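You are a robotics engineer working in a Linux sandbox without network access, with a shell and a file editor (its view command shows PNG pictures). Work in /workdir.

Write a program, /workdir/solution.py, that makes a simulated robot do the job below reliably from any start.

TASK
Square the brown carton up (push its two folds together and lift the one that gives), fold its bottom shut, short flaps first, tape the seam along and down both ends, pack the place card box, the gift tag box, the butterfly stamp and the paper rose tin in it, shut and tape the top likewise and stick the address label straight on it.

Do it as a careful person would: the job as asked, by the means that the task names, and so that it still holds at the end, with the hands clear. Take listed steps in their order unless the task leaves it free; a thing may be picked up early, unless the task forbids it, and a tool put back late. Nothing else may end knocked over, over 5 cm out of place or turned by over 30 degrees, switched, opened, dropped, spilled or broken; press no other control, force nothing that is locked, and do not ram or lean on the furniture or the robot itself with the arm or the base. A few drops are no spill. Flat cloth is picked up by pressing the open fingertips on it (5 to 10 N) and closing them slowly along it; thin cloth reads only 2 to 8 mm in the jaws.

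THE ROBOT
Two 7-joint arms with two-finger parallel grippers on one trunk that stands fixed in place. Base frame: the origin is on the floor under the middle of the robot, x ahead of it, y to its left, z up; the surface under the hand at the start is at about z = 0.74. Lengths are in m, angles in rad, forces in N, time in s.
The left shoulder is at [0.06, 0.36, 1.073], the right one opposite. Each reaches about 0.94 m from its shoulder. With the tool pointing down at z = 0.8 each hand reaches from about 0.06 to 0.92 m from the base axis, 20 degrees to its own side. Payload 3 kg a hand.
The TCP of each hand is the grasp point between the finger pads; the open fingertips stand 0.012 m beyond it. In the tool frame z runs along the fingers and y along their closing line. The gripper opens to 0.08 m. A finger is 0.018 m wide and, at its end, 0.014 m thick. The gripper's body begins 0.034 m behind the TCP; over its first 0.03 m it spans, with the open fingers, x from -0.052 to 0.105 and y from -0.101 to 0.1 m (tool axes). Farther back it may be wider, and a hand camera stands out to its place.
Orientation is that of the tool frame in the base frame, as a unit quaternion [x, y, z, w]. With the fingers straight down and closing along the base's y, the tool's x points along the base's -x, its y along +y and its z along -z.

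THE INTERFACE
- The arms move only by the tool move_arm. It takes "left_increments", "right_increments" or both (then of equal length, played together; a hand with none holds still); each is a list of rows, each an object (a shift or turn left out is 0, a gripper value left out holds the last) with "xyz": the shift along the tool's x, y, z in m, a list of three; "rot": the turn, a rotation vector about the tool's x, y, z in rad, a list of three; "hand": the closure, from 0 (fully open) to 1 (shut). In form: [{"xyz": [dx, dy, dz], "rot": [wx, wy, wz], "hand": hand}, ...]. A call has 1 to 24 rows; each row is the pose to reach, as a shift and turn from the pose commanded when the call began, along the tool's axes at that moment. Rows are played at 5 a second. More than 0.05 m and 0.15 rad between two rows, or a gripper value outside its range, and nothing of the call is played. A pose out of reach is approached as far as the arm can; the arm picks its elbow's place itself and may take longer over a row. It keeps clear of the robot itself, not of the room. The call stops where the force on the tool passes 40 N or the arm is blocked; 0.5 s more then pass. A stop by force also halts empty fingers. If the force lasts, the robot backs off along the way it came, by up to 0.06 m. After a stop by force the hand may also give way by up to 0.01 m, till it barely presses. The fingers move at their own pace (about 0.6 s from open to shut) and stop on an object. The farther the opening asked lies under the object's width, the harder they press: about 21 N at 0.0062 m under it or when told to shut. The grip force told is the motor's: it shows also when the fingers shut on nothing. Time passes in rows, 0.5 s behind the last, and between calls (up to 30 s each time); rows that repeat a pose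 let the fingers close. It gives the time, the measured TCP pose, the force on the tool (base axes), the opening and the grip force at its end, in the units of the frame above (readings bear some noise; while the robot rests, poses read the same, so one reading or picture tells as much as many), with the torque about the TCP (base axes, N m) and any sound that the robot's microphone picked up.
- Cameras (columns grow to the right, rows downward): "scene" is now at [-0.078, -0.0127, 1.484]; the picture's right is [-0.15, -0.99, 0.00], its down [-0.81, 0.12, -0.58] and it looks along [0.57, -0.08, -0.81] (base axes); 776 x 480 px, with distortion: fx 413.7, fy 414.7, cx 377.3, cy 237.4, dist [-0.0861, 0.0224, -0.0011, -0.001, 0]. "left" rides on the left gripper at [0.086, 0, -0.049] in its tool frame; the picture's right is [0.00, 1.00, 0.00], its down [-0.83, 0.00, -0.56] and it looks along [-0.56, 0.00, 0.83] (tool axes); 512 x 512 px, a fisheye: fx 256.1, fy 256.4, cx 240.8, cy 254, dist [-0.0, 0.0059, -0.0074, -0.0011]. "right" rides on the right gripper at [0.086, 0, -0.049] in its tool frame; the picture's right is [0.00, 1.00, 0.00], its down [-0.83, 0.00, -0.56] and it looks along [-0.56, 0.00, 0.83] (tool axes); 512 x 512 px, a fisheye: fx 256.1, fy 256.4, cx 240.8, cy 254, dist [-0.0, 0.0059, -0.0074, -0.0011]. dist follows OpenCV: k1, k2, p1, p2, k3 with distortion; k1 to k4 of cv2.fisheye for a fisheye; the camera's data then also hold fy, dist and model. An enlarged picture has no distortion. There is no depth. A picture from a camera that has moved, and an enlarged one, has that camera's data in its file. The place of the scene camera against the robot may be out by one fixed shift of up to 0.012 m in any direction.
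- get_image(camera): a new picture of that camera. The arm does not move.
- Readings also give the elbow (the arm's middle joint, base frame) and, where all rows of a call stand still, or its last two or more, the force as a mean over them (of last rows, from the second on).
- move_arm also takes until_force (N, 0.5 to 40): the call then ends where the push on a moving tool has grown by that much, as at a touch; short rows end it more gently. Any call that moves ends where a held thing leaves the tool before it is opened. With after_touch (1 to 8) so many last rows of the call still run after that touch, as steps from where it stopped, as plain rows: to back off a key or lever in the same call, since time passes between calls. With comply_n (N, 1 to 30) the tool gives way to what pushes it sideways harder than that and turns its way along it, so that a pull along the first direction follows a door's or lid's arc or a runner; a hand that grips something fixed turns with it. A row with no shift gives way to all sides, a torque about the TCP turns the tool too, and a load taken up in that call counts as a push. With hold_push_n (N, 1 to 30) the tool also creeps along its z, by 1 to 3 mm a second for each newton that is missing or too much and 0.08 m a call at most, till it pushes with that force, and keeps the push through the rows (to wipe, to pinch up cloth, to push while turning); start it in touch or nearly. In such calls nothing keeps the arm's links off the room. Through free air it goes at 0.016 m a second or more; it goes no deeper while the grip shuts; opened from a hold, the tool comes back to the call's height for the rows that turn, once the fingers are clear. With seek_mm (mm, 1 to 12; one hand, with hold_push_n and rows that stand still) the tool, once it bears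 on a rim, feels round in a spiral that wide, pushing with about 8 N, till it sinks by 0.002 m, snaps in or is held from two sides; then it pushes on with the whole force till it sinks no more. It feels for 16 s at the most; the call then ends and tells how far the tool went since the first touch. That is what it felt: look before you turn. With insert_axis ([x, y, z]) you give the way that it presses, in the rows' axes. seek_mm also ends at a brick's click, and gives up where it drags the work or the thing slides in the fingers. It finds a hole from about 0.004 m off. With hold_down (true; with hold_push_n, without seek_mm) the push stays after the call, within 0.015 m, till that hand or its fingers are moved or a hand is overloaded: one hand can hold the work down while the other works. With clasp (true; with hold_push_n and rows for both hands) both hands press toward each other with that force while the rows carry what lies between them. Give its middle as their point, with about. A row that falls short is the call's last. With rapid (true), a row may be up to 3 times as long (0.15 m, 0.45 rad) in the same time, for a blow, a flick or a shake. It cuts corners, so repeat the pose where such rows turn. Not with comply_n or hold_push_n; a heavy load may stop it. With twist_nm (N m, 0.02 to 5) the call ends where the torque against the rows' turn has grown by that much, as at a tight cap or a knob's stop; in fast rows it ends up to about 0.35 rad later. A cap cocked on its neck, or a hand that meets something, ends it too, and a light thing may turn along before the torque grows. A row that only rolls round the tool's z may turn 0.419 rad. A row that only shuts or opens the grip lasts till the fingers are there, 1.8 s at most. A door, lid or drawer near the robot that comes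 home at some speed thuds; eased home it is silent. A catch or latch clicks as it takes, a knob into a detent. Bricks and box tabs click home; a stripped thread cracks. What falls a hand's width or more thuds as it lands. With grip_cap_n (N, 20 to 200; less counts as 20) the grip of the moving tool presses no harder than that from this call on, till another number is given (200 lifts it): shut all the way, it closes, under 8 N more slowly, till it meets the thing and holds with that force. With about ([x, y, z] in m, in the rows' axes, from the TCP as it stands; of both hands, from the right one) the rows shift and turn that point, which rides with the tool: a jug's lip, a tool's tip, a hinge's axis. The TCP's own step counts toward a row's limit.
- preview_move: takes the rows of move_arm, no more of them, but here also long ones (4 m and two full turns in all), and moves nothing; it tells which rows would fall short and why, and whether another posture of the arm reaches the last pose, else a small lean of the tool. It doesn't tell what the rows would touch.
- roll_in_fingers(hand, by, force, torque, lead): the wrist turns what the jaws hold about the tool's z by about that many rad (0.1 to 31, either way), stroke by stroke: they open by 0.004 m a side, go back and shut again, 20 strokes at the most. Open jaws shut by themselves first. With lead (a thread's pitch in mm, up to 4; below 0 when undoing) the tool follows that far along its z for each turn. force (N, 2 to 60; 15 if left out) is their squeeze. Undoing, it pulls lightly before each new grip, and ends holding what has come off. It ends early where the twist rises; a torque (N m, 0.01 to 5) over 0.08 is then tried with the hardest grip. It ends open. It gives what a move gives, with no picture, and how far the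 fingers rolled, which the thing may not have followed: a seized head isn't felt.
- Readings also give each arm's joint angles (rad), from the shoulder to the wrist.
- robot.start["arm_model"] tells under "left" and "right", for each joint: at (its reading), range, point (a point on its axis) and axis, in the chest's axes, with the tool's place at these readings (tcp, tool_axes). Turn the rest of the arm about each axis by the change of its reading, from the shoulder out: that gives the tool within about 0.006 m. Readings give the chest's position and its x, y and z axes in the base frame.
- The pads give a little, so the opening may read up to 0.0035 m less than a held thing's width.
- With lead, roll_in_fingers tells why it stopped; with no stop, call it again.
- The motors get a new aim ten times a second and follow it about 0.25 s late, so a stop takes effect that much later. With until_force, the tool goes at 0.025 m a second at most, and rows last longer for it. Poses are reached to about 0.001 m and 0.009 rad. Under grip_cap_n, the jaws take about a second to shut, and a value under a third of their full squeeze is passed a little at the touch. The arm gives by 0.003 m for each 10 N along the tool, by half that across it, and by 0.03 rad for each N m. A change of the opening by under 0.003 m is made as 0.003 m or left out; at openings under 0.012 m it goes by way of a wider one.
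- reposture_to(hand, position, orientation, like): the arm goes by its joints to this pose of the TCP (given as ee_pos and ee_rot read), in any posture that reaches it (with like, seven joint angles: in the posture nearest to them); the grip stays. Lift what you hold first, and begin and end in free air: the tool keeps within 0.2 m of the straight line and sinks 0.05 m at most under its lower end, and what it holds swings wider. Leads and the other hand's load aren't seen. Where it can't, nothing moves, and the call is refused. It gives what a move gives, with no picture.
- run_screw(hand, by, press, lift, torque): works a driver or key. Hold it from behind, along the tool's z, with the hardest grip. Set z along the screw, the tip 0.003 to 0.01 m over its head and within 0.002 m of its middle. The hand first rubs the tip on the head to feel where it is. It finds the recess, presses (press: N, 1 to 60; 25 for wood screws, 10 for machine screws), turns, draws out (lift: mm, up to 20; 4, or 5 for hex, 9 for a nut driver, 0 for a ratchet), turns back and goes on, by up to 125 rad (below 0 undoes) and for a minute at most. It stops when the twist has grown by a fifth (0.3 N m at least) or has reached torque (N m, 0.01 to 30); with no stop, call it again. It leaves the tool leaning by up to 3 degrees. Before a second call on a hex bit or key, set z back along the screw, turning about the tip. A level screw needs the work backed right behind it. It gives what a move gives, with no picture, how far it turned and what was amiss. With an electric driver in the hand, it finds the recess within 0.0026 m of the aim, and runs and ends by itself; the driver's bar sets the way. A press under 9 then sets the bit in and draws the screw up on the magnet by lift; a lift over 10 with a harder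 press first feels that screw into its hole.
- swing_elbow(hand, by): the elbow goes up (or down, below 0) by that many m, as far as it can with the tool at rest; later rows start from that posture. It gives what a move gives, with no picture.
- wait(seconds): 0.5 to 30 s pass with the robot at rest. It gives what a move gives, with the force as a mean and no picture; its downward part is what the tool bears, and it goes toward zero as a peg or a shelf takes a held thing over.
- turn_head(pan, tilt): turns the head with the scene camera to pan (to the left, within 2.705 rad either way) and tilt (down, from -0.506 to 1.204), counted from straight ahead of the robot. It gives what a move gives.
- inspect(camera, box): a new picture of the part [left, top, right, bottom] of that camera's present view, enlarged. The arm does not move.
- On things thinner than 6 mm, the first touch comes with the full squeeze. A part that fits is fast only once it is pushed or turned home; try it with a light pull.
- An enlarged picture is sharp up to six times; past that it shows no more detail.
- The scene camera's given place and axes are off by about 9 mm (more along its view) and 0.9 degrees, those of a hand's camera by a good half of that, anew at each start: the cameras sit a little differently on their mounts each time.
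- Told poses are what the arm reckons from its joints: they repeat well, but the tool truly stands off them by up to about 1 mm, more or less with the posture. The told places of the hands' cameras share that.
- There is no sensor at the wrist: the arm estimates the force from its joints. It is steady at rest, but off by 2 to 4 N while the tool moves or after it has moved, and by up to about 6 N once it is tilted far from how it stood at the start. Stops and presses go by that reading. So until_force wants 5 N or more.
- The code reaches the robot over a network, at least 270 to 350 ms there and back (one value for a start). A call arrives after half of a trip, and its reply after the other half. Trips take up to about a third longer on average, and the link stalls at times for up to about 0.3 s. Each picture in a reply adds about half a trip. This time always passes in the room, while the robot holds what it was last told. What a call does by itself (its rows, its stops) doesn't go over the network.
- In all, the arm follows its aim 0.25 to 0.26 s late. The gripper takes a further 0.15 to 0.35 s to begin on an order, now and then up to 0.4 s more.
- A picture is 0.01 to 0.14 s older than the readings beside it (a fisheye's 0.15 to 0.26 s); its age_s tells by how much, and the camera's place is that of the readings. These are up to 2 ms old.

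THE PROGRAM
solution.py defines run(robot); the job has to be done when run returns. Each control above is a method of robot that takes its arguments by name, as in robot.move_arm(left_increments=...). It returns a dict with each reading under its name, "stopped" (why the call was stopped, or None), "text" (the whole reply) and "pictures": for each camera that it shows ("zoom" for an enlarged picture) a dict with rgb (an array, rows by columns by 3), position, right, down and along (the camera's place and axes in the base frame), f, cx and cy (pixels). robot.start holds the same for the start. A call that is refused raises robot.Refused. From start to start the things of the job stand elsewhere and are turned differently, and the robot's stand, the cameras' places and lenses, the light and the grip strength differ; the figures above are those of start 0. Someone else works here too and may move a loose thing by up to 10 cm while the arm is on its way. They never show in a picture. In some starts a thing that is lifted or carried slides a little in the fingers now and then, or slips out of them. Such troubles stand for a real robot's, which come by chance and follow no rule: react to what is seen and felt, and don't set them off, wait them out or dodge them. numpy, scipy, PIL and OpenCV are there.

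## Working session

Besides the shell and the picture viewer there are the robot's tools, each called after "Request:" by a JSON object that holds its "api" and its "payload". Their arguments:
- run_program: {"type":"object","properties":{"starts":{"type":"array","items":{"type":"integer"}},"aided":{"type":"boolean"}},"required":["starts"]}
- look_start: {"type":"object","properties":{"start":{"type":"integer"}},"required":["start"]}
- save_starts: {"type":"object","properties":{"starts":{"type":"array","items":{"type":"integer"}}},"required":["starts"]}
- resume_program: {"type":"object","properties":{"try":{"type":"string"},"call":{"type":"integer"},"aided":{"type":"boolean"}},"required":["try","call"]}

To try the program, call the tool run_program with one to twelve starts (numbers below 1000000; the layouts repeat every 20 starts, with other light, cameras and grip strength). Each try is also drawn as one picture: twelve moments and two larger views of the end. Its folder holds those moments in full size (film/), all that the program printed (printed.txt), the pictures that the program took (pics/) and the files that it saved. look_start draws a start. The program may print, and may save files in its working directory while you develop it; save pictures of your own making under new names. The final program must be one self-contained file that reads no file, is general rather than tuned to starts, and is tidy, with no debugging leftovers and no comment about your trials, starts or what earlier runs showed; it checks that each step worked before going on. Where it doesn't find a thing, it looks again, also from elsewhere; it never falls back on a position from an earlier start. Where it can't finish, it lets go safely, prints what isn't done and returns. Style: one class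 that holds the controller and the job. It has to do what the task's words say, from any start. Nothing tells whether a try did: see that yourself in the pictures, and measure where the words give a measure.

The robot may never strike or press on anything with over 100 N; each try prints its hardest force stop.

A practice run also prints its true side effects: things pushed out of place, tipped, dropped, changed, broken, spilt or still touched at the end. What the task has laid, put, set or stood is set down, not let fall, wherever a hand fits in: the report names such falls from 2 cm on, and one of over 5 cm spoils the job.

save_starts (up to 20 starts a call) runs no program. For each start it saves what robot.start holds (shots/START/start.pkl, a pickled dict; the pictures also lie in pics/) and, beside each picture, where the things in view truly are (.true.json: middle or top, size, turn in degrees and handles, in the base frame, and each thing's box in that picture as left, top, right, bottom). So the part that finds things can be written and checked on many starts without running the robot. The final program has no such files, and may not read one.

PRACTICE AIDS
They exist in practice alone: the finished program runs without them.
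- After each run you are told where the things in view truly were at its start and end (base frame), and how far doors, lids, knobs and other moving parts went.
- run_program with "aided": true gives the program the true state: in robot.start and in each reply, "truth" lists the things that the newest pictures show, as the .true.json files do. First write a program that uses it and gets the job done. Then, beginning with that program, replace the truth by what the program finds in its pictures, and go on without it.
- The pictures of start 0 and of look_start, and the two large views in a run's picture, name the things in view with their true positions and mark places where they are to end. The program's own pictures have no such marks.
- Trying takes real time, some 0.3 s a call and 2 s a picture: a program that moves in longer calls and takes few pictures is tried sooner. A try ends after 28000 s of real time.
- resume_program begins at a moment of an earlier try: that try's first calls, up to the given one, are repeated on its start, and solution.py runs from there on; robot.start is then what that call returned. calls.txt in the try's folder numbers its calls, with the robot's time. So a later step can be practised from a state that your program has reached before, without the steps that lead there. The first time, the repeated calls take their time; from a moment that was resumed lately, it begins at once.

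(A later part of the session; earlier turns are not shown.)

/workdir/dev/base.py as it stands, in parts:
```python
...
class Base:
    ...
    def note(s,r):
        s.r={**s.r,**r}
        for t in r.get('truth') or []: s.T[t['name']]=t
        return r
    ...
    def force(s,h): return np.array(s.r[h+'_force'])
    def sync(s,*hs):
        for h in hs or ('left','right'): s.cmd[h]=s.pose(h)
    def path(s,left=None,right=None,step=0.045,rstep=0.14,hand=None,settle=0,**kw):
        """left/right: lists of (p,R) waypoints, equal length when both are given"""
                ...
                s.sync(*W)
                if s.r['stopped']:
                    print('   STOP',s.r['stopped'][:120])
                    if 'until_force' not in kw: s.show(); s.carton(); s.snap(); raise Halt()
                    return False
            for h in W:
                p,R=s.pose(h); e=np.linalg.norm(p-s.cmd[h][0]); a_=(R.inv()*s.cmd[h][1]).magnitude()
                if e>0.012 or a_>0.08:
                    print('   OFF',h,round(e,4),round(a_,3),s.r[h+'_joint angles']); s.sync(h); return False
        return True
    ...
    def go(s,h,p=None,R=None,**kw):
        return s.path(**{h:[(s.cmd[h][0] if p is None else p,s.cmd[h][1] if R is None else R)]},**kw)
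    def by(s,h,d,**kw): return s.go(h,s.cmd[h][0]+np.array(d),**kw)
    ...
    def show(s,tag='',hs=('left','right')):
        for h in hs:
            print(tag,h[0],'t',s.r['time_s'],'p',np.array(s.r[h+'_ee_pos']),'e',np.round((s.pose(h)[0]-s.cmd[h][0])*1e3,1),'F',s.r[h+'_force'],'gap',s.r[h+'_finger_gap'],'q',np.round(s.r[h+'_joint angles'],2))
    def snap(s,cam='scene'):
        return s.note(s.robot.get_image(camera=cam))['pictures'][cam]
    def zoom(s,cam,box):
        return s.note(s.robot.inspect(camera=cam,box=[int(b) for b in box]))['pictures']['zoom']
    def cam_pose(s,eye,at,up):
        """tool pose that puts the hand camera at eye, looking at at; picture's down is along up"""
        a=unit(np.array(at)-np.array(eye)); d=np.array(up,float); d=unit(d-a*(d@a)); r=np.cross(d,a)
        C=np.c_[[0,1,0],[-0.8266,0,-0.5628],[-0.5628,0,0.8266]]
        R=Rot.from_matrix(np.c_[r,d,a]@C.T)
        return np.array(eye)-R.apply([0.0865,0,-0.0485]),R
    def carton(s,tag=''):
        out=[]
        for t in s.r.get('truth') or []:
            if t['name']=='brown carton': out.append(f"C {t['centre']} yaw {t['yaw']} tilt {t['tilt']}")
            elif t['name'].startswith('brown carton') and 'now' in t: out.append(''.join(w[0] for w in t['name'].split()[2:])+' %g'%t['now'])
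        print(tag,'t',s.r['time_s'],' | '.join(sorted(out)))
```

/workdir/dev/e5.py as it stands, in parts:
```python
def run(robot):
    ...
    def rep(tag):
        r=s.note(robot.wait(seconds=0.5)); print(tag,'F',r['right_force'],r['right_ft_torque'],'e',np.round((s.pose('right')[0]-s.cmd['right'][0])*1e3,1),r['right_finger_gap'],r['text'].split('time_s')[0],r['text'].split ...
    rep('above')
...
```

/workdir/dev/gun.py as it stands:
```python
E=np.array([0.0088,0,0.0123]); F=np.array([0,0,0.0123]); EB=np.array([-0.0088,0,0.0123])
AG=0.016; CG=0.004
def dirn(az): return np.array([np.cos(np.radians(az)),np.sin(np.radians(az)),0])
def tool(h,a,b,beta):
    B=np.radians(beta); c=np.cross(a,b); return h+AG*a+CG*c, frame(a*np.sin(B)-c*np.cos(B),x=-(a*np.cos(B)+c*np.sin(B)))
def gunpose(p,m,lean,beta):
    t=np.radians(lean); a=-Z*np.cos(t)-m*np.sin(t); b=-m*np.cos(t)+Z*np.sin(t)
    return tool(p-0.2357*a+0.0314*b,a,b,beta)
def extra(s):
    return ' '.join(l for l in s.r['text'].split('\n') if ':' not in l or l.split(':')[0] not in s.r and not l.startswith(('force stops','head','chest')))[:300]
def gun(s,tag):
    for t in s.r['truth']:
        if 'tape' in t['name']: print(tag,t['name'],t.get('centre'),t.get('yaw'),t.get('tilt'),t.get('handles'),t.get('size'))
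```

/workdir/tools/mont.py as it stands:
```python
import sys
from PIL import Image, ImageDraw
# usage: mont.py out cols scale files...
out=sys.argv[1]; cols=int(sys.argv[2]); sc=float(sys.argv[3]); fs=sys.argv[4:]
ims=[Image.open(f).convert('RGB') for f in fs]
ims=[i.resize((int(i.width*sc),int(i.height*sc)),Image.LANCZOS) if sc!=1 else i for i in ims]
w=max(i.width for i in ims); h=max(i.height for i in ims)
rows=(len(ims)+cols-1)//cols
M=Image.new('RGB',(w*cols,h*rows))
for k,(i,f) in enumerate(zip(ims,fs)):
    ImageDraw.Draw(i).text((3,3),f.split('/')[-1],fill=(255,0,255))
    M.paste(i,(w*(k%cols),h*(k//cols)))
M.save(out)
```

View /tmp/m.png

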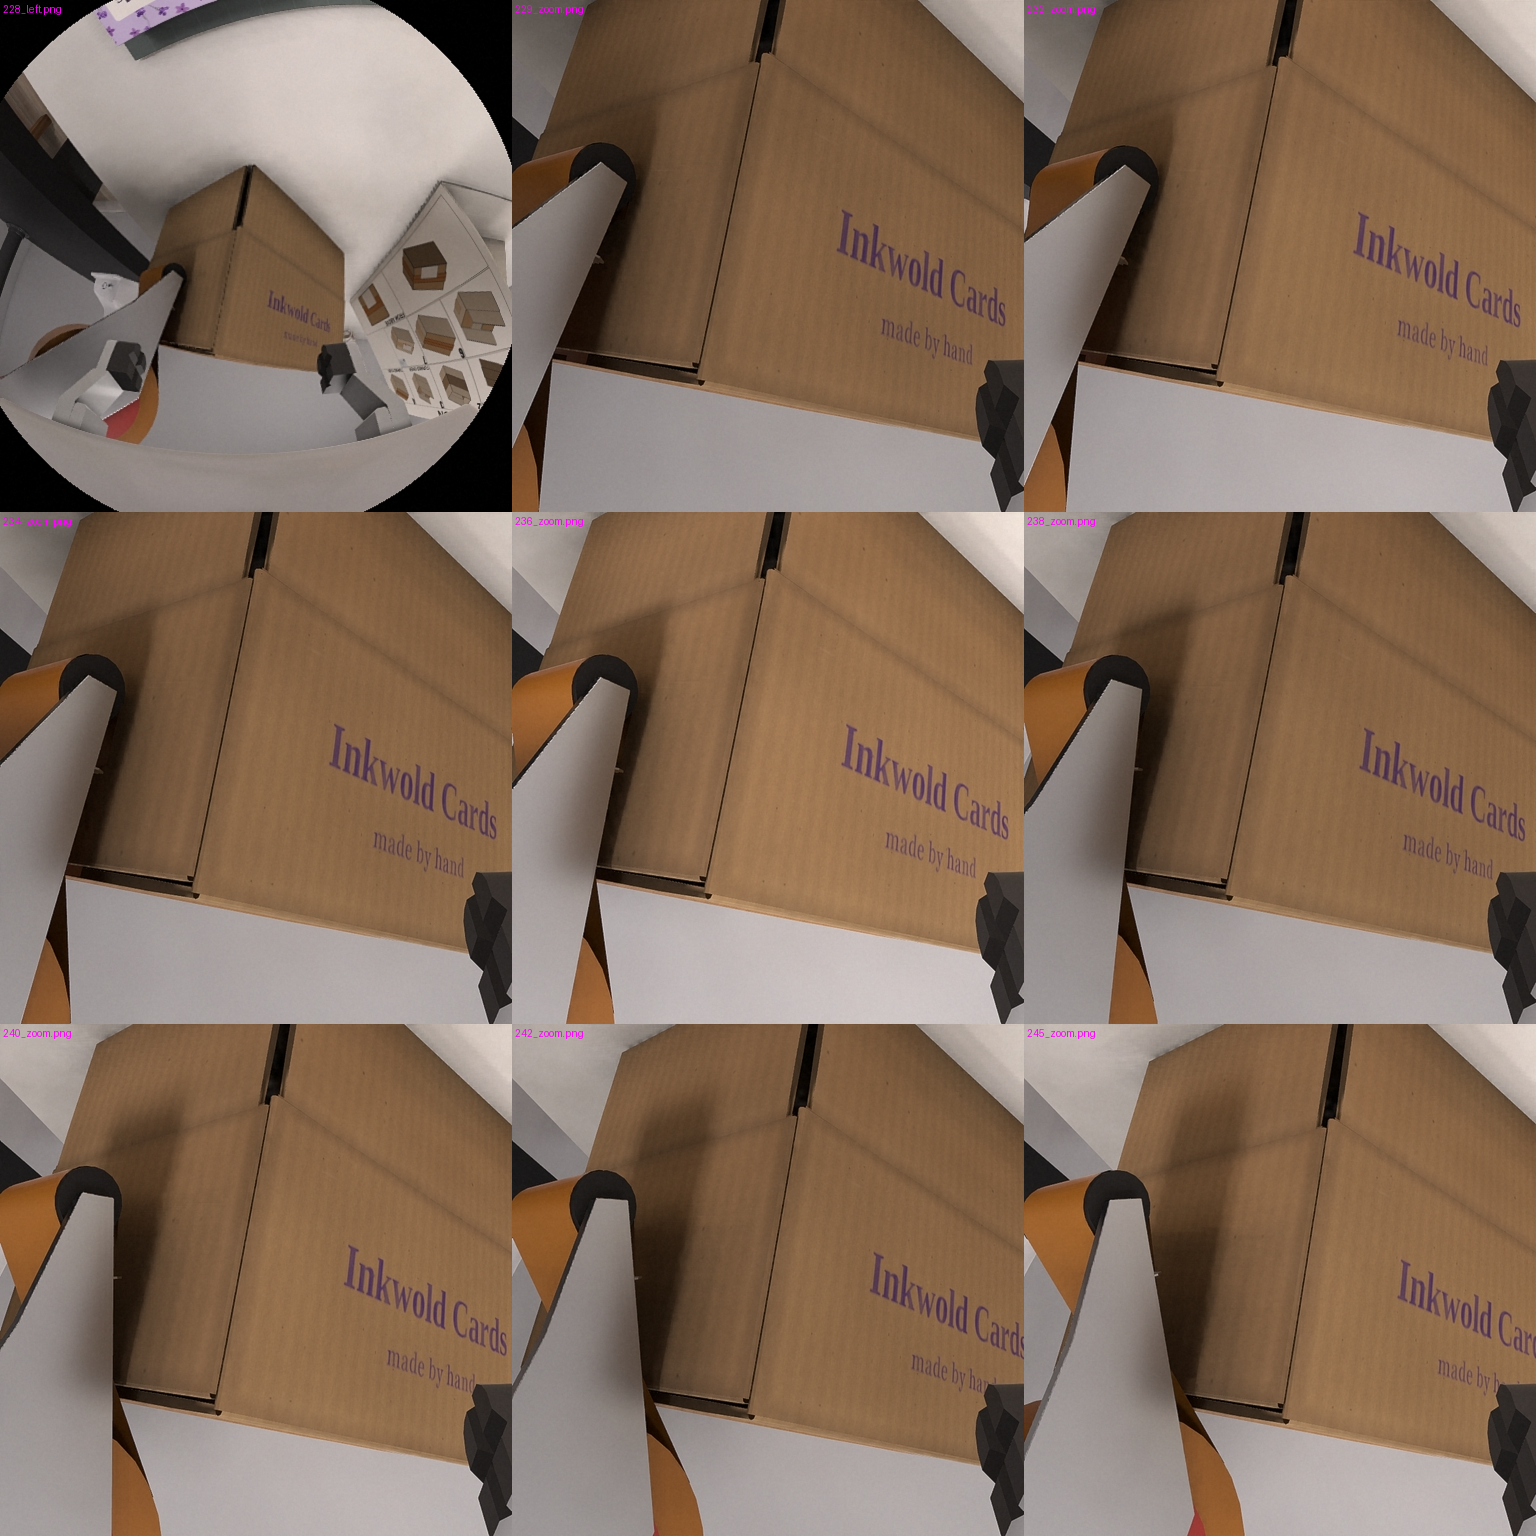

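```bash
cd /workdir; tail -1 runs/038_start7/calls.txt; cat > dev/e22.py <<'EOF'
def main(robot):
    s=Base(robot)
    def rep(tag): print(tag,'L',s.force('left'),'R',s.force('right'),s.r['right_finger_gap'],extra(s),end=''); s.carton()
    C=np.array([0.54,0.051,0.92]); m=dirn(125); c=np.cross(Z,m)
    def G(d,z,l,**k): s.path(right=[gunpose(C+m*d+Z*z,m,l,46)],**k); rep((d,z,l))
    def look():
        s.zoom('left',[120,190,320,390])
    G(0.15,-0.06,30,step=0.01); look()
    G(0.17,-0.06,50,step=0.01); look()
    G(0.17,0.0,50,step=0.01); look()
    G(0.17,0.06,30,step=0.01); look(); s.snap()
EOF
cat dev/base.py dev/gun.py dev/e22.py > solution.py
```

```text
196 300.6 s inspect
```

Request:
{"api": "resume_program", "payload": {"try": "038_start7", "call": 196, "aided": true}}

```text
start 7: the program ran to its end; ended at 312 s after 9 calls; force stops 0; side effects: oc gun is still touched; picture: runs/039_start7/film.png
truly, at the start (base frame, m): brown carton middle [0.51, 0.07, 0.742], turned -90.0 degrees; place card box middle [0.523, 0.368, 0.762], turned 101.0 degrees; brown carton inside top [0.465, 0.07, 0.818], turned -90.0 degrees; gift tag box middle [0.502, 0.46, 0.76], turned 101.0 degrees; butterfly stamp middle [0.653, 0.393, 0.759], turned 106.0 degrees; paper rose tin middle [0.635, 0.486, 0.762], turned 101.0 degrees; address label middle [0.544, -0.435, 0.815], turned -90.0 degrees; carton leaflet middle [0.83, -0.02, 0.873], turned -90.0 degrees; brown carton back top flap middle [0.599, -0.08, 0.751], turned to 0.0 degrees (shut 90.0, open 0.0); brown carton back wall middle [0.51, -0.08, 0.751], turned to 178.0 degrees (shut 90.0, open 0.0); red parcel tape gun middle [0.53, -0.29, 0.769], turned 0.0 degrees; order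 board middle [0.575, 0.426, 0.743], turned 101.0 degrees; brown carton front top flap middle [0.599, 0.07, 0.742], turned to 0.0 degrees (shut 90.0, open 0.0); brown carton back bottom flap middle [0.421, -0.08, 0.751], turned to 0.0 degrees (shut 90.0, open 0.0); brown carton left top flap middle [0.595, 0.105, 0.748], turned to 0.0 degrees (shut 90.0, open 0.0); brown carton left bottom flap middle [0.425, 0.105, 0.748], turned to 0.0 degrees (shut 90.0, open 0.0)
truly, at the end (base frame, m): brown carton middle [0.498, -0.022, 0.866], turned -53.0 degrees; place card box middle [0.523, 0.368, 0.762], turned 101.0 degrees; gift tag box middle [0.502, 0.46, 0.76], turned 101.0 degrees; butterfly stamp middle [0.653, 0.393, 0.759], turned 106.0 degrees; paper rose tin middle [0.635, 0.486, 0.762], turned 101.0 degrees; address label middle [0.544, -0.435, 0.815], turned -90.0 degrees; red parcel tape gun middle [0.422, 0.223, 1.04], turned -54.0 degrees; brown carton left wall middle [0.493, 0.114, 0.866], turned to 89.8 degrees (shut 90.0, open 0.0); brown carton left bottom flap middle [0.516, 0.083, 0.91], turned to 95.1 degrees (shut 90.0, open 0.0); brown carton back wall middle [0.622, 0.07, 0.866], turned to 90.2 degrees (shut 90.0, open 0.0); brown carton back bottom flap middle [0.591, 0.047, 0.917], turned to 90.5 degrees (shut 90.0, open 0.0); brown carton left top flap middle [0.493, 0.114, 0.782], turned to -0.0 degrees (shut 90.0, open 0.0); brown carton back top flap middle [0.621, 0.069, 0.778], turned to 1.1 degrees (shut 90.0, open 0.0); order board middle [0.575, 0.426, 0.743], turned 101.0 degrees; brown carton front bottom flap middle [0.529, 0.001, 0.917], turned to 90.6 degrees (shut 90.0, open 0.0); brown carton front top flap middle [0.498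, -0.022, 0.778], turned to 0.5 degrees (shut 90.0, open 0.0)
truly, parts that move: brown carton back top flap turns from 90 (shut) to 0 (open) degrees: 0 at the start, 0 to 1.1 on the way, 1.1 at the end; brown carton back wall turns from 90 (shut) to 0 (open) degrees: 178 at the start, 90.2 to 178 on the way, 90.2 at the end; brown carton front top flap turns from 90 (shut) to 0 (open) degrees: 0 at the start, 0 to 0.5 on the way, 0.5 at the end; brown carton back bottom flap turns from 90 (shut) to 0 (open) degrees: 0 at the start, 0 to 90.5 on the way, 90.5 at the end; brown carton left top flap turns from 90 (shut) to 0 (open) degrees: 0 at the start, 0 to 0 on the way, -0 at the end; brown carton left bottom flap turns from 90 (shut) to 0 (open) degrees: 0 at the start, 0 to 95.3 on the way, 95.1 at the end; brown carton left wall turns from 90 (shut) to 0 (open) degrees: 89.8 at the start, 89.8 to 89.8 on the way, 89.8 at the end; brown carton front bottom flap turns from 90 (shut) to 0 (open) degrees: 90.6 at the start, 90.6 to 90.6 on the way, 90.6 at the end
(0.15, -0.06, 30) L [ 2.  -1.1 -2.7] R [ 1.5  1.4 -4.6] 0.022  t 304.3 C [0.498, -0.022, 0.866] yaw -53.0 tilt 90 | bbf 90.5 | btf 1.1 | bw 90.2 | fbf 90.6 | lbf 95.1 | ltf -0 | lw 89.8 | rbf 93.9
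   OFF right 0.0434 0.165 [1.988, 0.607, -0.873, 1.74, -0.719, 0.775, -2.278]
(0.17, -0.06, 50) L [ 2.6 -1.1 -2.8] R [ 1.5  0.5 -6.1] 0.022  t 307.0 C [0.498, -0.022, 0.866] yaw -53.0 tilt 90 | bbf 90.5 | btf 1.1 | bw 90.2 | fbf 90.6 | lbf 95.1 | ltf -0 | lw 89.8 | rbf 93.9
   OFF right 0.0559 0.165 [1.988, 0.606, -0.873, 1.742, -0.719, 0.775, -2.278]
(0.17, 0.0, 50) L [ 2.6 -1.1 -2.8] R [ 1.5  0.5 -5.9] 0.022  t 308.5 C [0.498, -0.022, 0.866] yaw -53.0 tilt 90 | bbf 90.5 | btf 1.1 | bw 90.2 | fbf 90.6 | lbf 95.1 | ltf -0 | lw 89.8 | rbf 93.9
   OFF right 0.0951 0.129 [1.993, 0.497, -0.883, 1.751, -0.735, 0.796, -2.309]
(0.17, 0.06, 30) L [ 2.5 -1.1 -2.8] R [ 1.1  0.1 -5.5] 0.022  t 311.1 C [0.498, -0.022, 0.866] yaw -53.0 tilt 90 | bbf 90.5 | btf 1.1 | bw 90.2 | fbf 90.6 | lbf 95.1 | ltf -0 | lw 89.8 | rbf 93.9
```

```bash
cd /workdir; cd runs/039_start7/pics; ls | tr '\n' ' '; python ../../../tools/mont.py /tmp/m.png 3 1 $(ls *zoom.png | tail -4) $(ls *scene.png | tail -1)
```

```text
246_zoom.json 246_zoom.png 248_zoom.json 248_zoom.png 250_zoom.json 250_zoom.png 252_zoom.json 252_zoom.png 255_zoom.json 255_zoom.png 256_scene.json 256_scene.png 
```

View /tmp/m.png

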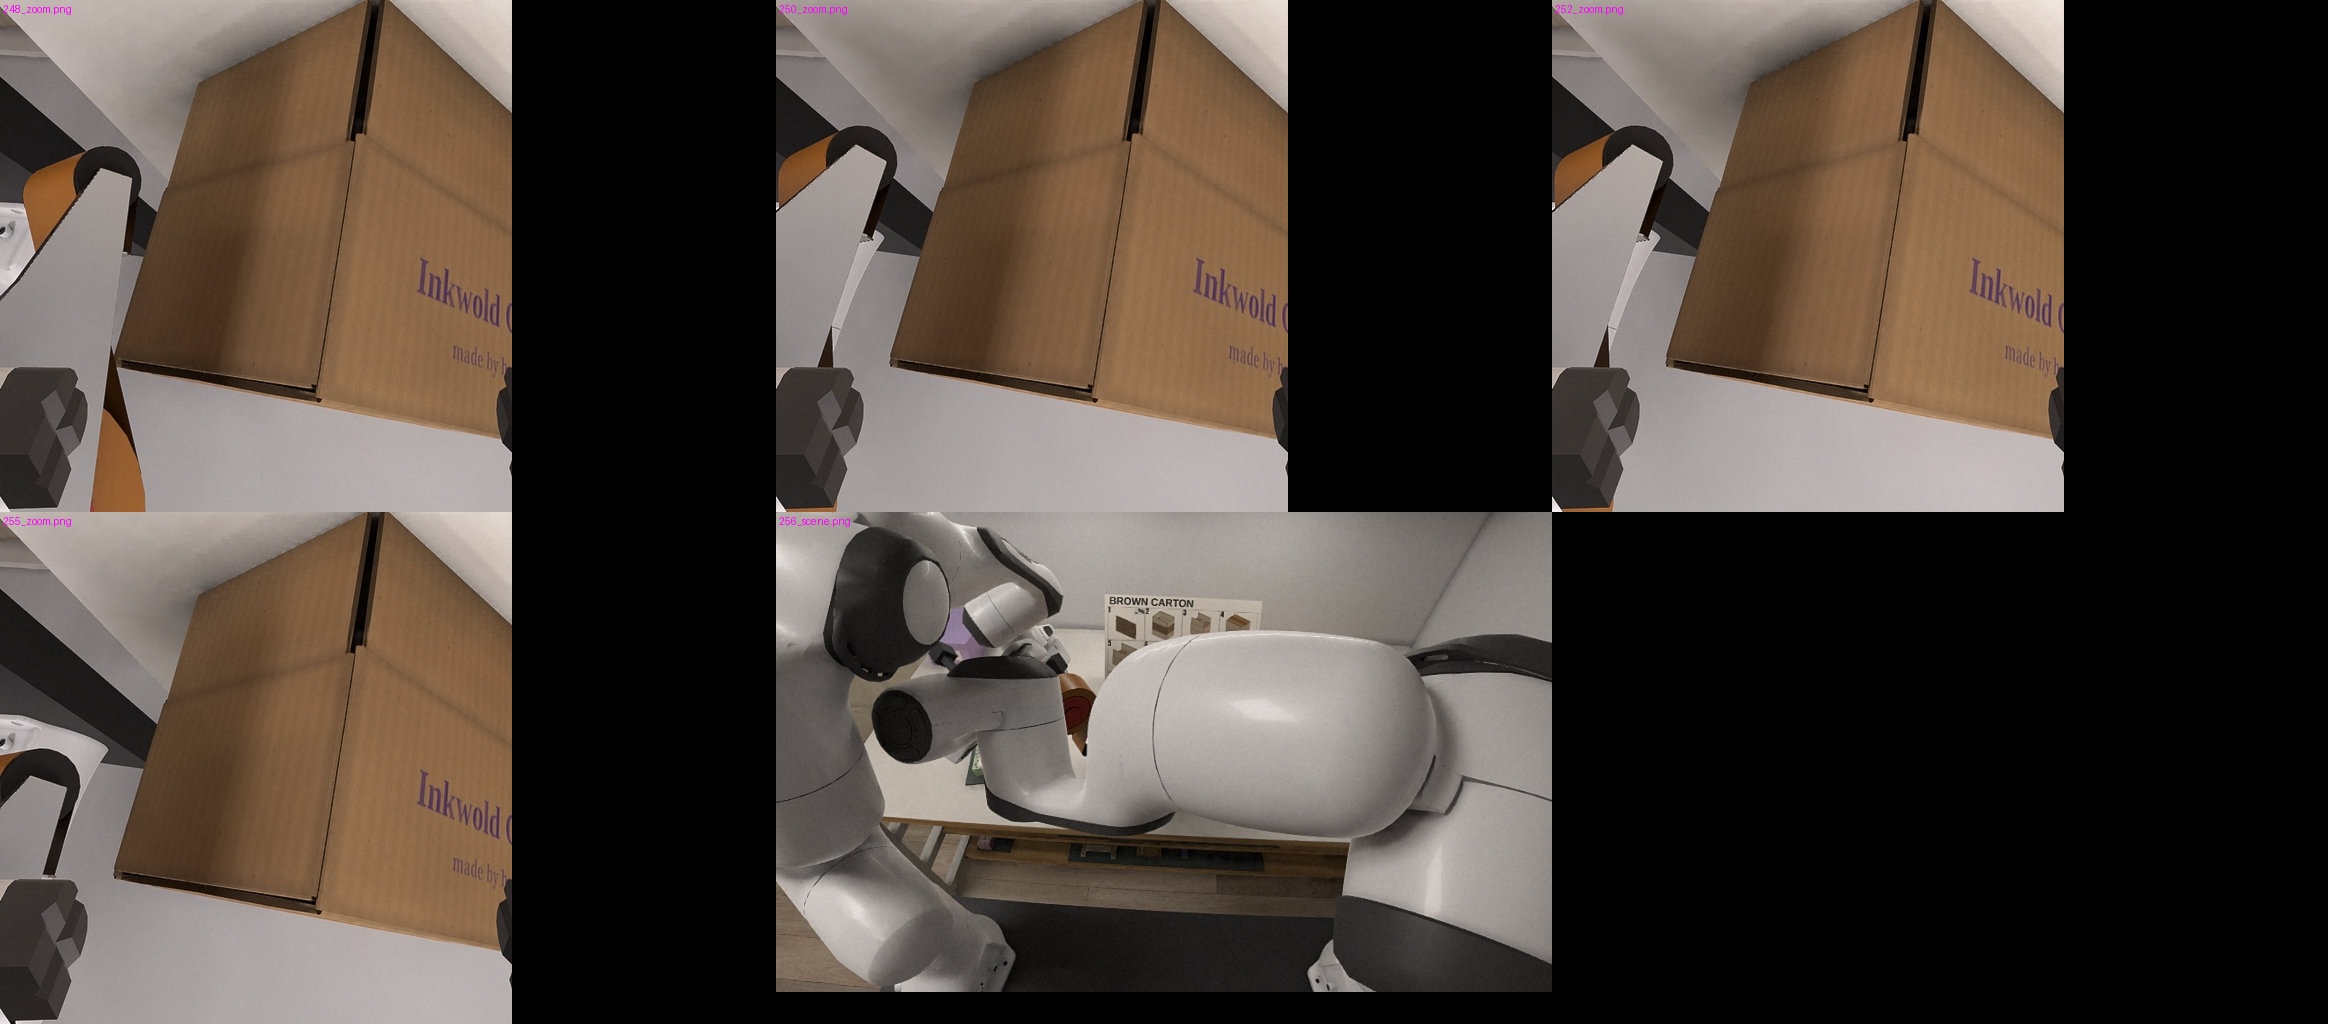

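```bash
cd /workdir; tail -1 runs/039_start7/calls.txt; cat > dev/e23.py <<'EOF'
def main(robot):
    s=Base(robot)
    def rep(tag): print(tag,'L',s.force('left'),'R',s.force('right'),s.r['right_finger_gap'],extra(s),end=''); s.carton()
    C=np.array([0.56,0.024,0.92]); m=dirn(127); c=np.cross(Z,m)
    def G(d,z,l,**k): s.path(right=[gunpose(C+m*d+Z*z,m,l,46)],**k); rep((d,z,l))
    G(0.16,0.06,20); G(0,0.06,10); G(-0.25,0.06,0); s.snap(); s.zoom('scene',[330,150,500,280]); s.snap('left');  s.zoom('left',[180,230,320,370])
    G(-0.28,-0.1,0); s.snap('right'); s.zoom('right',[40,220,200,380])
    G(-0.28,-0.14,-20); s.snap('right'); s.zoom('right',[60,200,220,360])
EOF
cat dev/base.py dev/gun.py dev/e23.py > solution.py
```

```text
205 312.0 s get_image
```

Request:
{"api": "resume_program", "payload": {"try": "039_start7", "call": 205, "aided": true}}

```text
start 7: the program ran to its end; ended at 325 s after 12 calls; force stops 0; side effects: none; picture: runs/040_start7/film.png
truly, at the start (base frame, m): brown carton middle [0.51, 0.07, 0.742], turned -90.0 degrees; place card box middle [0.523, 0.368, 0.762], turned 101.0 degrees; brown carton inside top [0.465, 0.07, 0.818], turned -90.0 degrees; gift tag box middle [0.502, 0.46, 0.76], turned 101.0 degrees; butterfly stamp middle [0.653, 0.393, 0.759], turned 106.0 degrees; paper rose tin middle [0.635, 0.486, 0.762], turned 101.0 degrees; address label middle [0.544, -0.435, 0.815], turned -90.0 degrees; carton leaflet middle [0.83, -0.02, 0.873], turned -90.0 degrees; brown carton back top flap middle [0.599, -0.08, 0.751], turned to 0.0 degrees (shut 90.0, open 0.0); brown carton back wall middle [0.51, -0.08, 0.751], turned to 178.0 degrees (shut 90.0, open 0.0); red parcel tape gun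 middle [0.53, -0.29, 0.769], turned 0.0 degrees; order board middle [0.575, 0.426, 0.743], turned 101.0 degrees; brown carton front top flap middle [0.599, 0.07, 0.742], turned to 0.0 degrees (shut 90.0, open 0.0); brown carton back bottom flap middle [0.421, -0.08, 0.751], turned to 0.0 degrees (shut 90.0, open 0.0); brown carton left top flap middle [0.595, 0.105, 0.748], turned to 0.0 degrees (shut 90.0, open 0.0); brown carton left bottom flap middle [0.425, 0.105, 0.748], turned to 0.0 degrees (shut 90.0, open 0.0)
truly, at the end (base frame, m): brown carton middle [0.714, -0.304, 0.866], turned -139.0 degrees; place card box middle [0.523, 0.368, 0.762], turned 101.0 degrees; brown carton inside top [0.764, -0.362, 0.911], turned -139.0 degrees; gift tag box middle [0.502, 0.46, 0.76], turned 101.0 degrees; butterfly stamp middle [0.653, 0.393, 0.759], turned 106.0 degrees; paper rose tin middle [0.635, 0.486, 0.762], turned 101.0 degrees; address label middle [0.544, -0.435, 0.815], turned -90.0 degrees; brown carton left bottom flap middle [0.82, -0.314, 0.91], turned to 95.5 degrees (shut 90.0, open 0.0); brown carton front bottom flap middle [0.739, -0.333, 0.917], turned to 90.5 degrees (shut 90.0, open 0.0); brown carton back bottom flap middle [0.789, -0.392, 0.917], turned to 90.4 degrees (shut 90.0, open 0.0); brown carton left wall middle [0.849, -0.289, 0.866], turned to 89.8 degrees (shut 90.0, open 0.0); brown carton right bottom flap middle [0.708, -0.41, 0.911], turned to 93.1 degrees (shut 90.0, open 0.0); brown carton back wall middle [0.814, -0.421, 0.866], turned to 90.2 degrees (shut 90.0, open 0.0); brown carton left top flap middle [0.849, -0.29, 0.782], turned to 0.8 degrees (shut 90.0, open 0.0); brown carton front top flap middle [0.714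, -0.304, 0.778], turned to 0.1 degrees (shut 90.0, open 0.0); brown carton right wall middle [0.679, -0.435, 0.866], turned to 89.8 degrees (shut 90.0, open 0.0)
truly, parts that move: brown carton back top flap turns from 90 (shut) to 0 (open) degrees: 0 at the start, 0 to 1.6 on the way, 1.6 at the end; brown carton back wall turns from 90 (shut) to 0 (open) degrees: 178 at the start, 90.2 to 178 on the way, 90.2 at the end; brown carton front top flap turns from 90 (shut) to 0 (open) degrees: 0 at the start, 0 to 0.1 on the way, 0.1 at the end; brown carton back bottom flap turns from 90 (shut) to 0 (open) degrees: 0 at the start, 0 to 90.5 on the way, 90.4 at the end; brown carton left top flap turns from 90 (shut) to 0 (open) degrees: 0 at the start, 0 to 0.8 on the way, 0.8 at the end; brown carton left bottom flap turns from 90 (shut) to 0 (open) degrees: 0 at the start, 0 to 95.5 on the way, 95.5 at the end; brown carton left wall turns from 90 (shut) to 0 (open) degrees: 89.8 at the start, 89.8 to 89.8 on the way, 89.8 at the end; brown carton front bottom flap turns from 90 (shut) to 0 (open) degrees: 90.6 at the start, 90.5 to 90.6 on the way, 90.5 at the end
   OFF right 0.1438 0.305 [1.993, 0.497, -0.883, 1.751, -0.735, 0.796, -2.309]
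(0.16, 0.06, 20) L [ 2.6 -1.1 -2.7] R [ 1.1  0.2 -5.5] 0.022  t 313.2 bbf 90.5 | btf 1.1 | bw 90.2 | fbf 90.6 | lbf 95.1 | ltf -0 | lw 89.8
   OFF right 0.3161 0.479 [1.993, 0.497, -0.883, 1.751, -0.735, 0.796, -2.309]
(0, 0.06, 10) L [ 2.6 -1.1 -2.8] R [ 1.1  0.2 -5.6] 0.022  t 314.2 bbf 90.5 | btf 1.1 | bw 90.2 | fbf 90.6 | lbf 95.1 | ltf -0 | lw 89.8
   OFF right 0.5948 0.653 [1.993, 0.497, -0.883, 1.751, -0.735, 0.796, -2.309]
(-0.25, 0.06, 0) L [ 2.6 -1.1 -2.8] R [ 1.1  0.1 -5.6] 0.022  t 315.2 bbf 90.5 | btf 1.1 | bw 90.2 | fbf 90.6 | lbf 95.1 | ltf -0 | lw 89.8
(-0.28, -0.1, 0) L [ 1.7 -1.5 -2. ] R [ 6.1  5.1 -2.4] 0.022  t 321.8 C [0.703, -0.287, 0.867] yaw -140.0 tilt 90 | bbf 90.5 | btf 1.5 | bw 90.2 | fbf 90.5 | lbf 94.9 | ltf 0.8 | lw 89.8
   STOP stopped in row 3 (right hand): the held thing left the tool; the commanded pose is now the measured one
 l t 324.4 p [0.5659 0.2551 0.9275] e [ 0.1 -0.1  0. ] F [1.6, -1.6, -2.1] gap 0.0801 q [-2.6  -0.26  2.63  2.15  0.74  1.13 -2.09]
 r t 324.4 p [ 0.7886 -0.2847  0.9741] e [0. 0. 0.] F [0.0, 0.4, -0.8] gap 0.0 q [-0.94  1.    1.15  1.8  -0.27  0.41 -3.64]
 t 324.4 C [0.714, -0.304, 0.866] yaw -139.0 tilt 90 | bbf 90.4 | btf 1.6 | bw 90.2 | fbf 90.5 | lbf 95.5 | ltf 0.8 | lw 89.8
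HALT
```

```bash
cd /workdir; cd runs/040_start7/pics; ls | tr '\n' ' '; python ../../../tools/mont.py /tmp/m.png 3 0.8 $(ls *zoom.png | tail -4) $(ls *right.png | tail -2)
```

```text
257_scene.json 257_scene.png 261_scene.json 261_scene.png 262_zoom.json 262_zoom.png 263_left.json 263_left.png 264_zoom.json 264_zoom.png 266_right.json 266_right.png 267_zoom.json 267_zoom.png 269_scene.json 269_scene.png 
```

View /tmp/m.png

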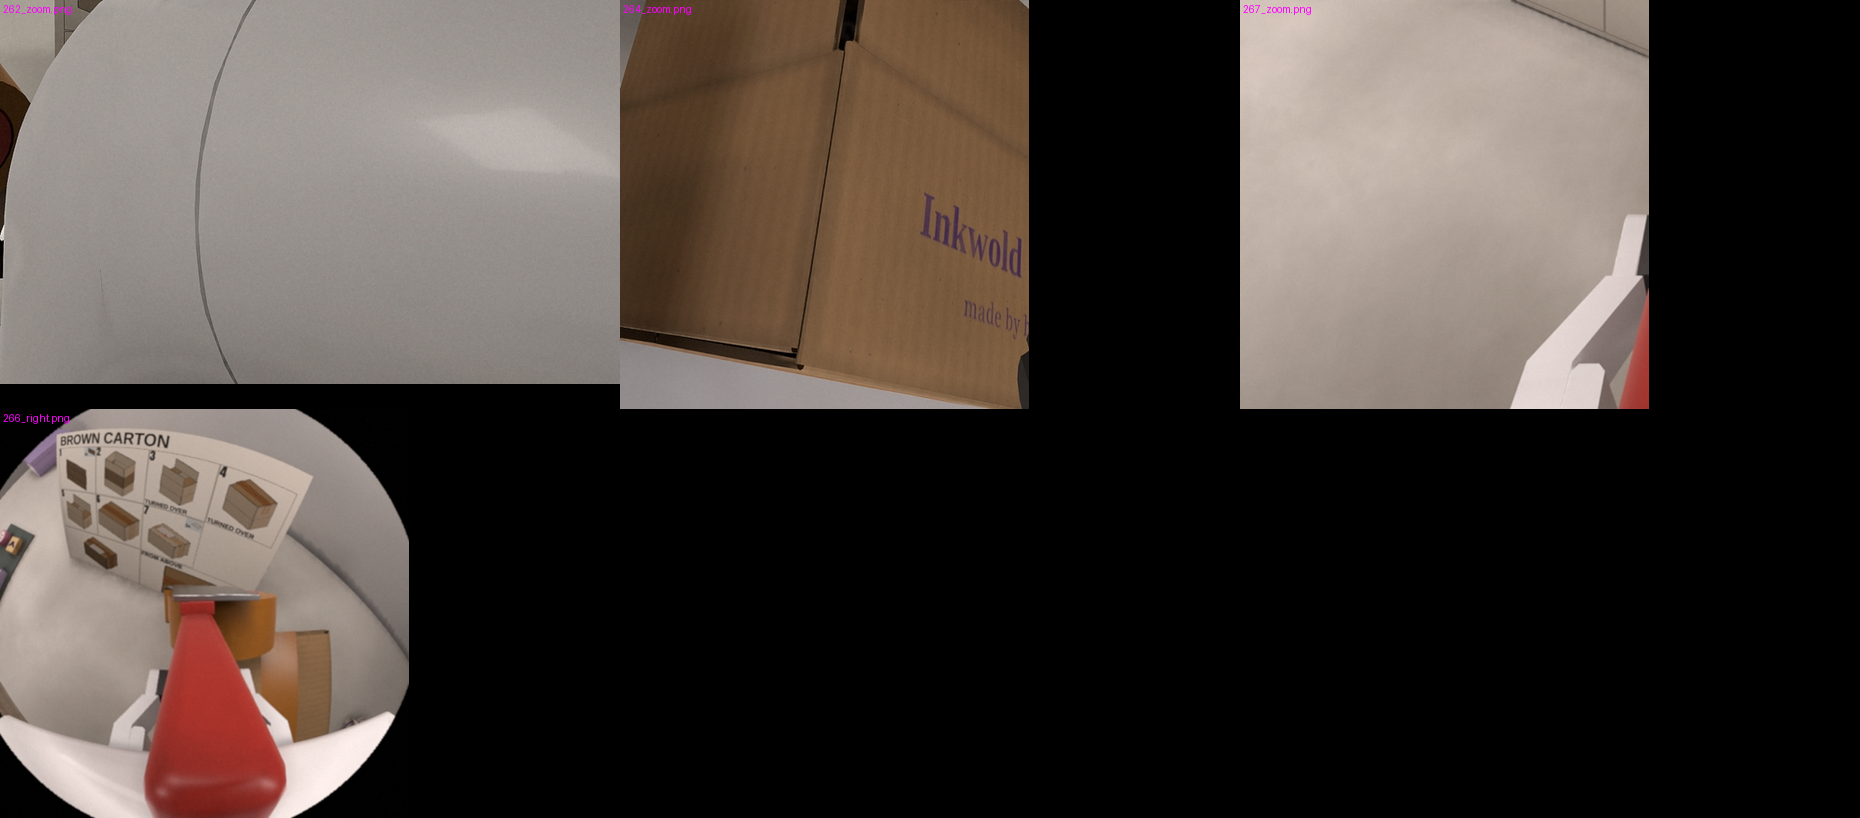

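```bash
cd /workdir; cd runs/040_start7; ls film; python -c "
from PIL import Image
a=Image.open('pics/269_scene.png'); a.save('/tmp/m.png')"
```

```text
00_300s.png
01_300s.png
02_312s.png
03_312s.png
04_312s.png
05_316s.png
06_316s.png
07_325s.png
08_325s.png
09_325s.png
10_325s.png
11_325s.png
```

View /tmp/m.png

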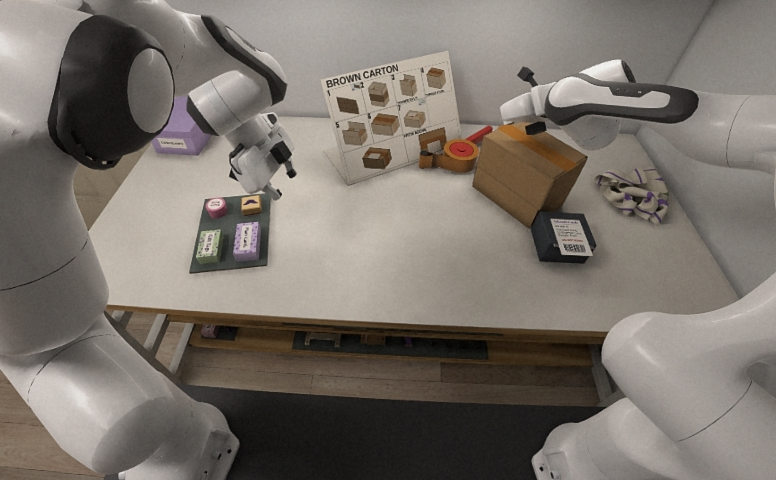

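```bash
cd /workdir; tail -1 runs/040_start7/calls.txt; cat > dev/e24.py <<'EOF'
def main(robot):
    s=Base(robot)
    s.zoom('scene',[460,110,620,230])
    s.by('right',[-0.05,0,0.15]); 
    s.note(robot.reposture_to(hand='right',position=[0.5,-0.5,1.05],orientation=[0,1,0,0],like=[0.3,0.3,0.09,1.88,0,0.96,0.4])); s.sync(); s.show()
    P=s.cam_pose([0.55,-0.58,0.98],[0.68,-0.435,0.88],Z)
    s.go('right',P[0],P[1],hand=0); s.snap('right'); s.zoom('right',[150,150,350,350])
EOF
cat dev/base.py dev/gun.py dev/e24.py > solution.py
```

```text
217 324.7 s get_image
```

Request:
{"api": "resume_program", "payload": {"try": "040_start7", "call": 217, "aided": true}}

```text
start 7: the program ran to its end; ended at 337 s after 6 calls; force stops 0; side effects: none; picture: runs/041_start7/film.png
truly, at the start (base frame, m): brown carton middle [0.51, 0.07, 0.742], turned -90.0 degrees; place card box middle [0.523, 0.368, 0.762], turned 101.0 degrees; brown carton inside top [0.465, 0.07, 0.818], turned -90.0 degrees; gift tag box middle [0.502, 0.46, 0.76], turned 101.0 degrees; butterfly stamp middle [0.653, 0.393, 0.759], turned 106.0 degrees; paper rose tin middle [0.635, 0.486, 0.762], turned 101.0 degrees; address label middle [0.544, -0.435, 0.815], turned -90.0 degrees; carton leaflet middle [0.83, -0.02, 0.873], turned -90.0 degrees; brown carton back top flap middle [0.599, -0.08, 0.751], turned to 0.0 degrees (shut 90.0, open 0.0); brown carton back wall middle [0.51, -0.08, 0.751], turned to 178.0 degrees (shut 90.0, open 0.0); red parcel tape gun middle [0.53, -0.29, 0.769], turned 0.0 degrees; order board middle [0.575, 0.426, 0.743], turned 101.0 degrees; brown carton front top flap middle [0.599, 0.07, 0.742], turned to 0.0 degrees (shut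 90.0, open 0.0); brown carton back bottom flap middle [0.421, -0.08, 0.751], turned to 0.0 degrees (shut 90.0, open 0.0); brown carton left top flap middle [0.595, 0.105, 0.748], turned to 0.0 degrees (shut 90.0, open 0.0); brown carton left bottom flap middle [0.425, 0.105, 0.748], turned to 0.0 degrees (shut 90.0, open 0.0)
truly, at the end (base frame, m): brown carton middle [0.714, -0.304, 0.866], turned -139.0 degrees; place card box middle [0.523, 0.368, 0.762], turned 101.0 degrees; brown carton inside top [0.764, -0.362, 0.911], turned -139.0 degrees; gift tag box middle [0.502, 0.46, 0.76], turned 101.0 degrees; butterfly stamp middle [0.653, 0.393, 0.759], turned 106.0 degrees; paper rose tin middle [0.635, 0.486, 0.762], turned 101.0 degrees; address label middle [0.544, -0.435, 0.815], turned -90.0 degrees; brown carton right wall middle [0.679, -0.435, 0.866], turned to 89.8 degrees (shut 90.0, open 0.0); brown carton right bottom flap middle [0.708, -0.41, 0.911], turned to 93.1 degrees (shut 90.0, open 0.0); brown carton back bottom flap middle [0.789, -0.392, 0.917], turned to 90.4 degrees (shut 90.0, open 0.0); label feeder middle [0.57, -0.435, 0.777], turned -90.0 degrees; brown carton right top flap middle [0.68, -0.434, 0.782], turned to 1.5 degrees (shut 90.0, open 0.0); brown carton front bottom flap middle [0.739, -0.333, 0.917], turned to 90.5 degrees (shut 90.0, open 0.0); brown carton back wall middle [0.814, -0.421, 0.866], turned to 90.2 degrees (shut 90.0, open 0.0); order board middle [0.575, 0.426, 0.743], turned 101.0 degrees; brown carton left bottom flap middle [0.82, -0.314, 0.91], turned to 95.5 degrees (shut 90.0, open 0.0)
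truly, parts that move: brown carton back top flap turns from 90 (shut) to 0 (open) degrees: 0 at the start, 0 to 1.6 on the way, 1.6 at the end; brown carton back wall turns from 90 (shut) to 0 (open) degrees: 178 at the start, 90.2 to 178 on the way, 90.2 at the end; brown carton front top flap turns from 90 (shut) to 0 (open) degrees: 0 at the start, 0 to 0.1 on the way, 0.1 at the end; brown carton back bottom flap turns from 90 (shut) to 0 (open) degrees: 0 at the start, 0 to 90.5 on the way, 90.4 at the end; brown carton left top flap turns from 90 (shut) to 0 (open) degrees: 0 at the start, 0 to 0.8 on the way, 0.8 at the end; brown carton left bottom flap turns from 90 (shut) to 0 (open) degrees: 0 at the start, 0 to 95.5 on the way, 95.5 at the end; brown carton left wall turns from 90 (shut) to 0 (open) degrees: 89.8 at the start, 89.8 to 89.8 on the way, 89.8 at the end; brown carton front bottom flap turns from 90 (shut) to 0 (open) degrees: 90.6 at the start, 90.5 to 90.6 on the way, 90.5 at the end
 l t 333.0 p [0.5658 0.2551 0.9275] e [0. 0. 0.] F [2.0, -0.2, -1.3] gap 0.0801 q [-2.6  -0.26  2.62  2.15  0.74  1.13 -2.09]
 r t 333.0 p [ 0.5006 -0.4997  1.0495] e [0. 0. 0.] F [-0.9, 1.3, 1.5] gap 0.0 q [ 0.18 -0.26 -0.46  2.38 -0.14  1.   -0.2 ]
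```

```bash
cd /workdir; cd runs/041_start7/pics; ls | tr '\n' ' '; python ../../../tools/mont.py /tmp/m.png 3 0.9 $(ls *zoom.png | tail -2) $(ls *right.png | tail -1)
```

```text
271_scene.json 271_scene.png 272_zoom.json 272_zoom.png 276_right.json 276_right.png 277_zoom.json 277_zoom.png 
```

View /tmp/m.png

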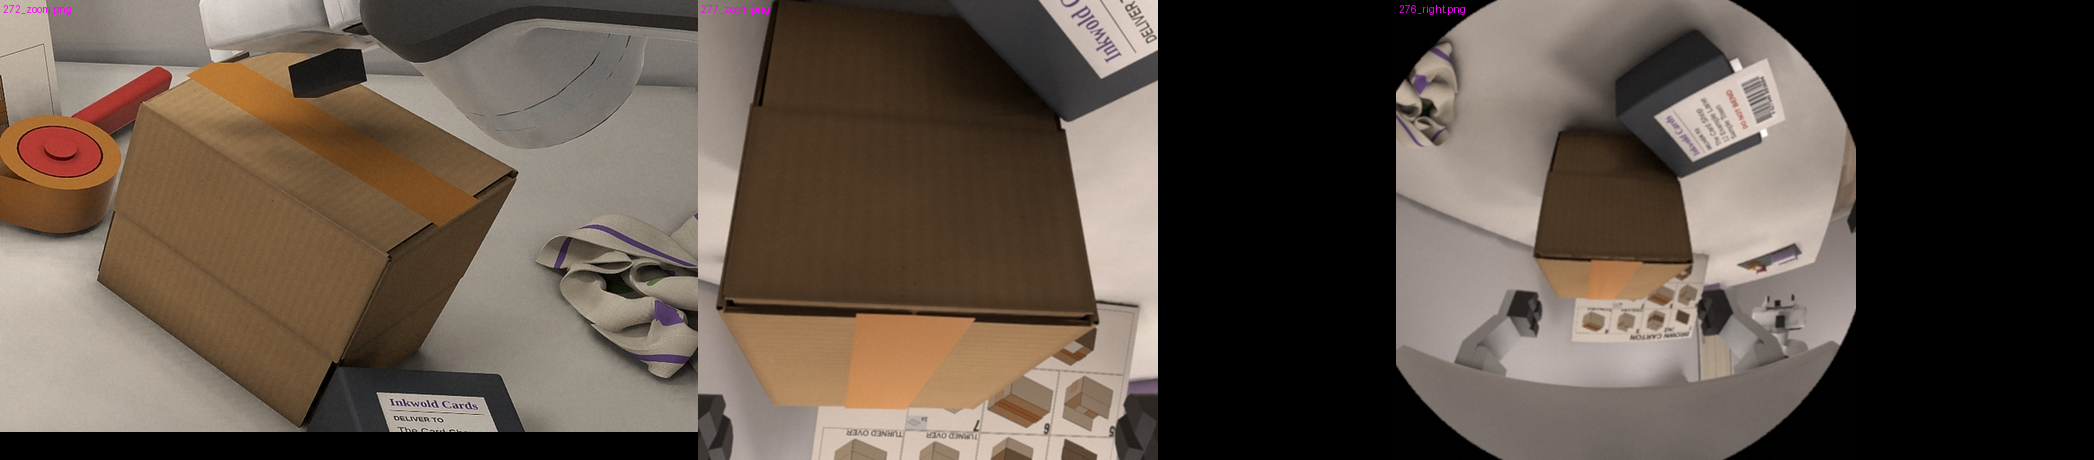

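```bash
cd /workdir
sed -i "s/print('   OFF',h,round(e,4),round(a_,3),s.r\[h+'_joint angles'\]); s.sync(h); return False/print('   OFF',h,round(e,4),round(a_,3),s.r[h+'_joint angles']); s.sync(h); s.snap(); raise Halt()/" dev/base.py; grep -n "OFF" dev/base.py
sed -n 132,146p runs/036_start7/calls.txt | tr '\n' ';'
cat > dev/e25.py <<'EOF'
def main(robot):
    s=Base(robot)
    def rep(tag): print(tag,'R',np.round([s.force('right')@m,s.force('right')[2]],1),s.r['right_finger_gap'],s.r['right_ft_torque'],extra(s))
    C=np.array([0.54,0.051,0.92]); m=dirn(125); c=np.cross(Z,m)
    def G(d,z,l,v=0,**k): s.path(right=[gunpose(C+m*d+Z*z+c*v,m,l,46)],**k); rep((round(d,4),round(z,3),l))
    for v,l in ((0.04,0),(-0.04,-25)):
        G(-0.14,-0.095,l,v); G(-0.127,-0.095,l,v,step=0.005)
        for k in range(6): G(-0.121+0.0022*k,-0.095+0.016*k,l,v,step=0.005)
        G(-0.135,-0.015,l,v,step=0.005); s.snap('right')
    s.carton(); s.show()
    G(-0.25,-0.06,-20); s.snap('right'); s.zoom('right',[40,200,220,380]); gun(s,'')
EOF
cat dev/base.py dev/gun.py dev/e25.py > solution.py
```

```text
71:                    print('   OFF',h,round(e,4),round(a_,3),s.r[h+'_joint angles']); s.sync(h); s.snap(); raise Halt()
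132 212.0 s move_arm;133 217.7 s move_arm;134 221.5 s move_arm;135 221.8 s get_image;136 224.4 s move_arm;137 225.6 s move_arm;138 227.4 s move_arm;139 229.0 s move_arm;140 230.4 s move_arm;141 230.8 s get_image;142 232.6 s move_arm;143 233.6 s move_arm;144 234.8 s move_arm;145 235.8 s move_arm;146 236.1 s inspect;
```

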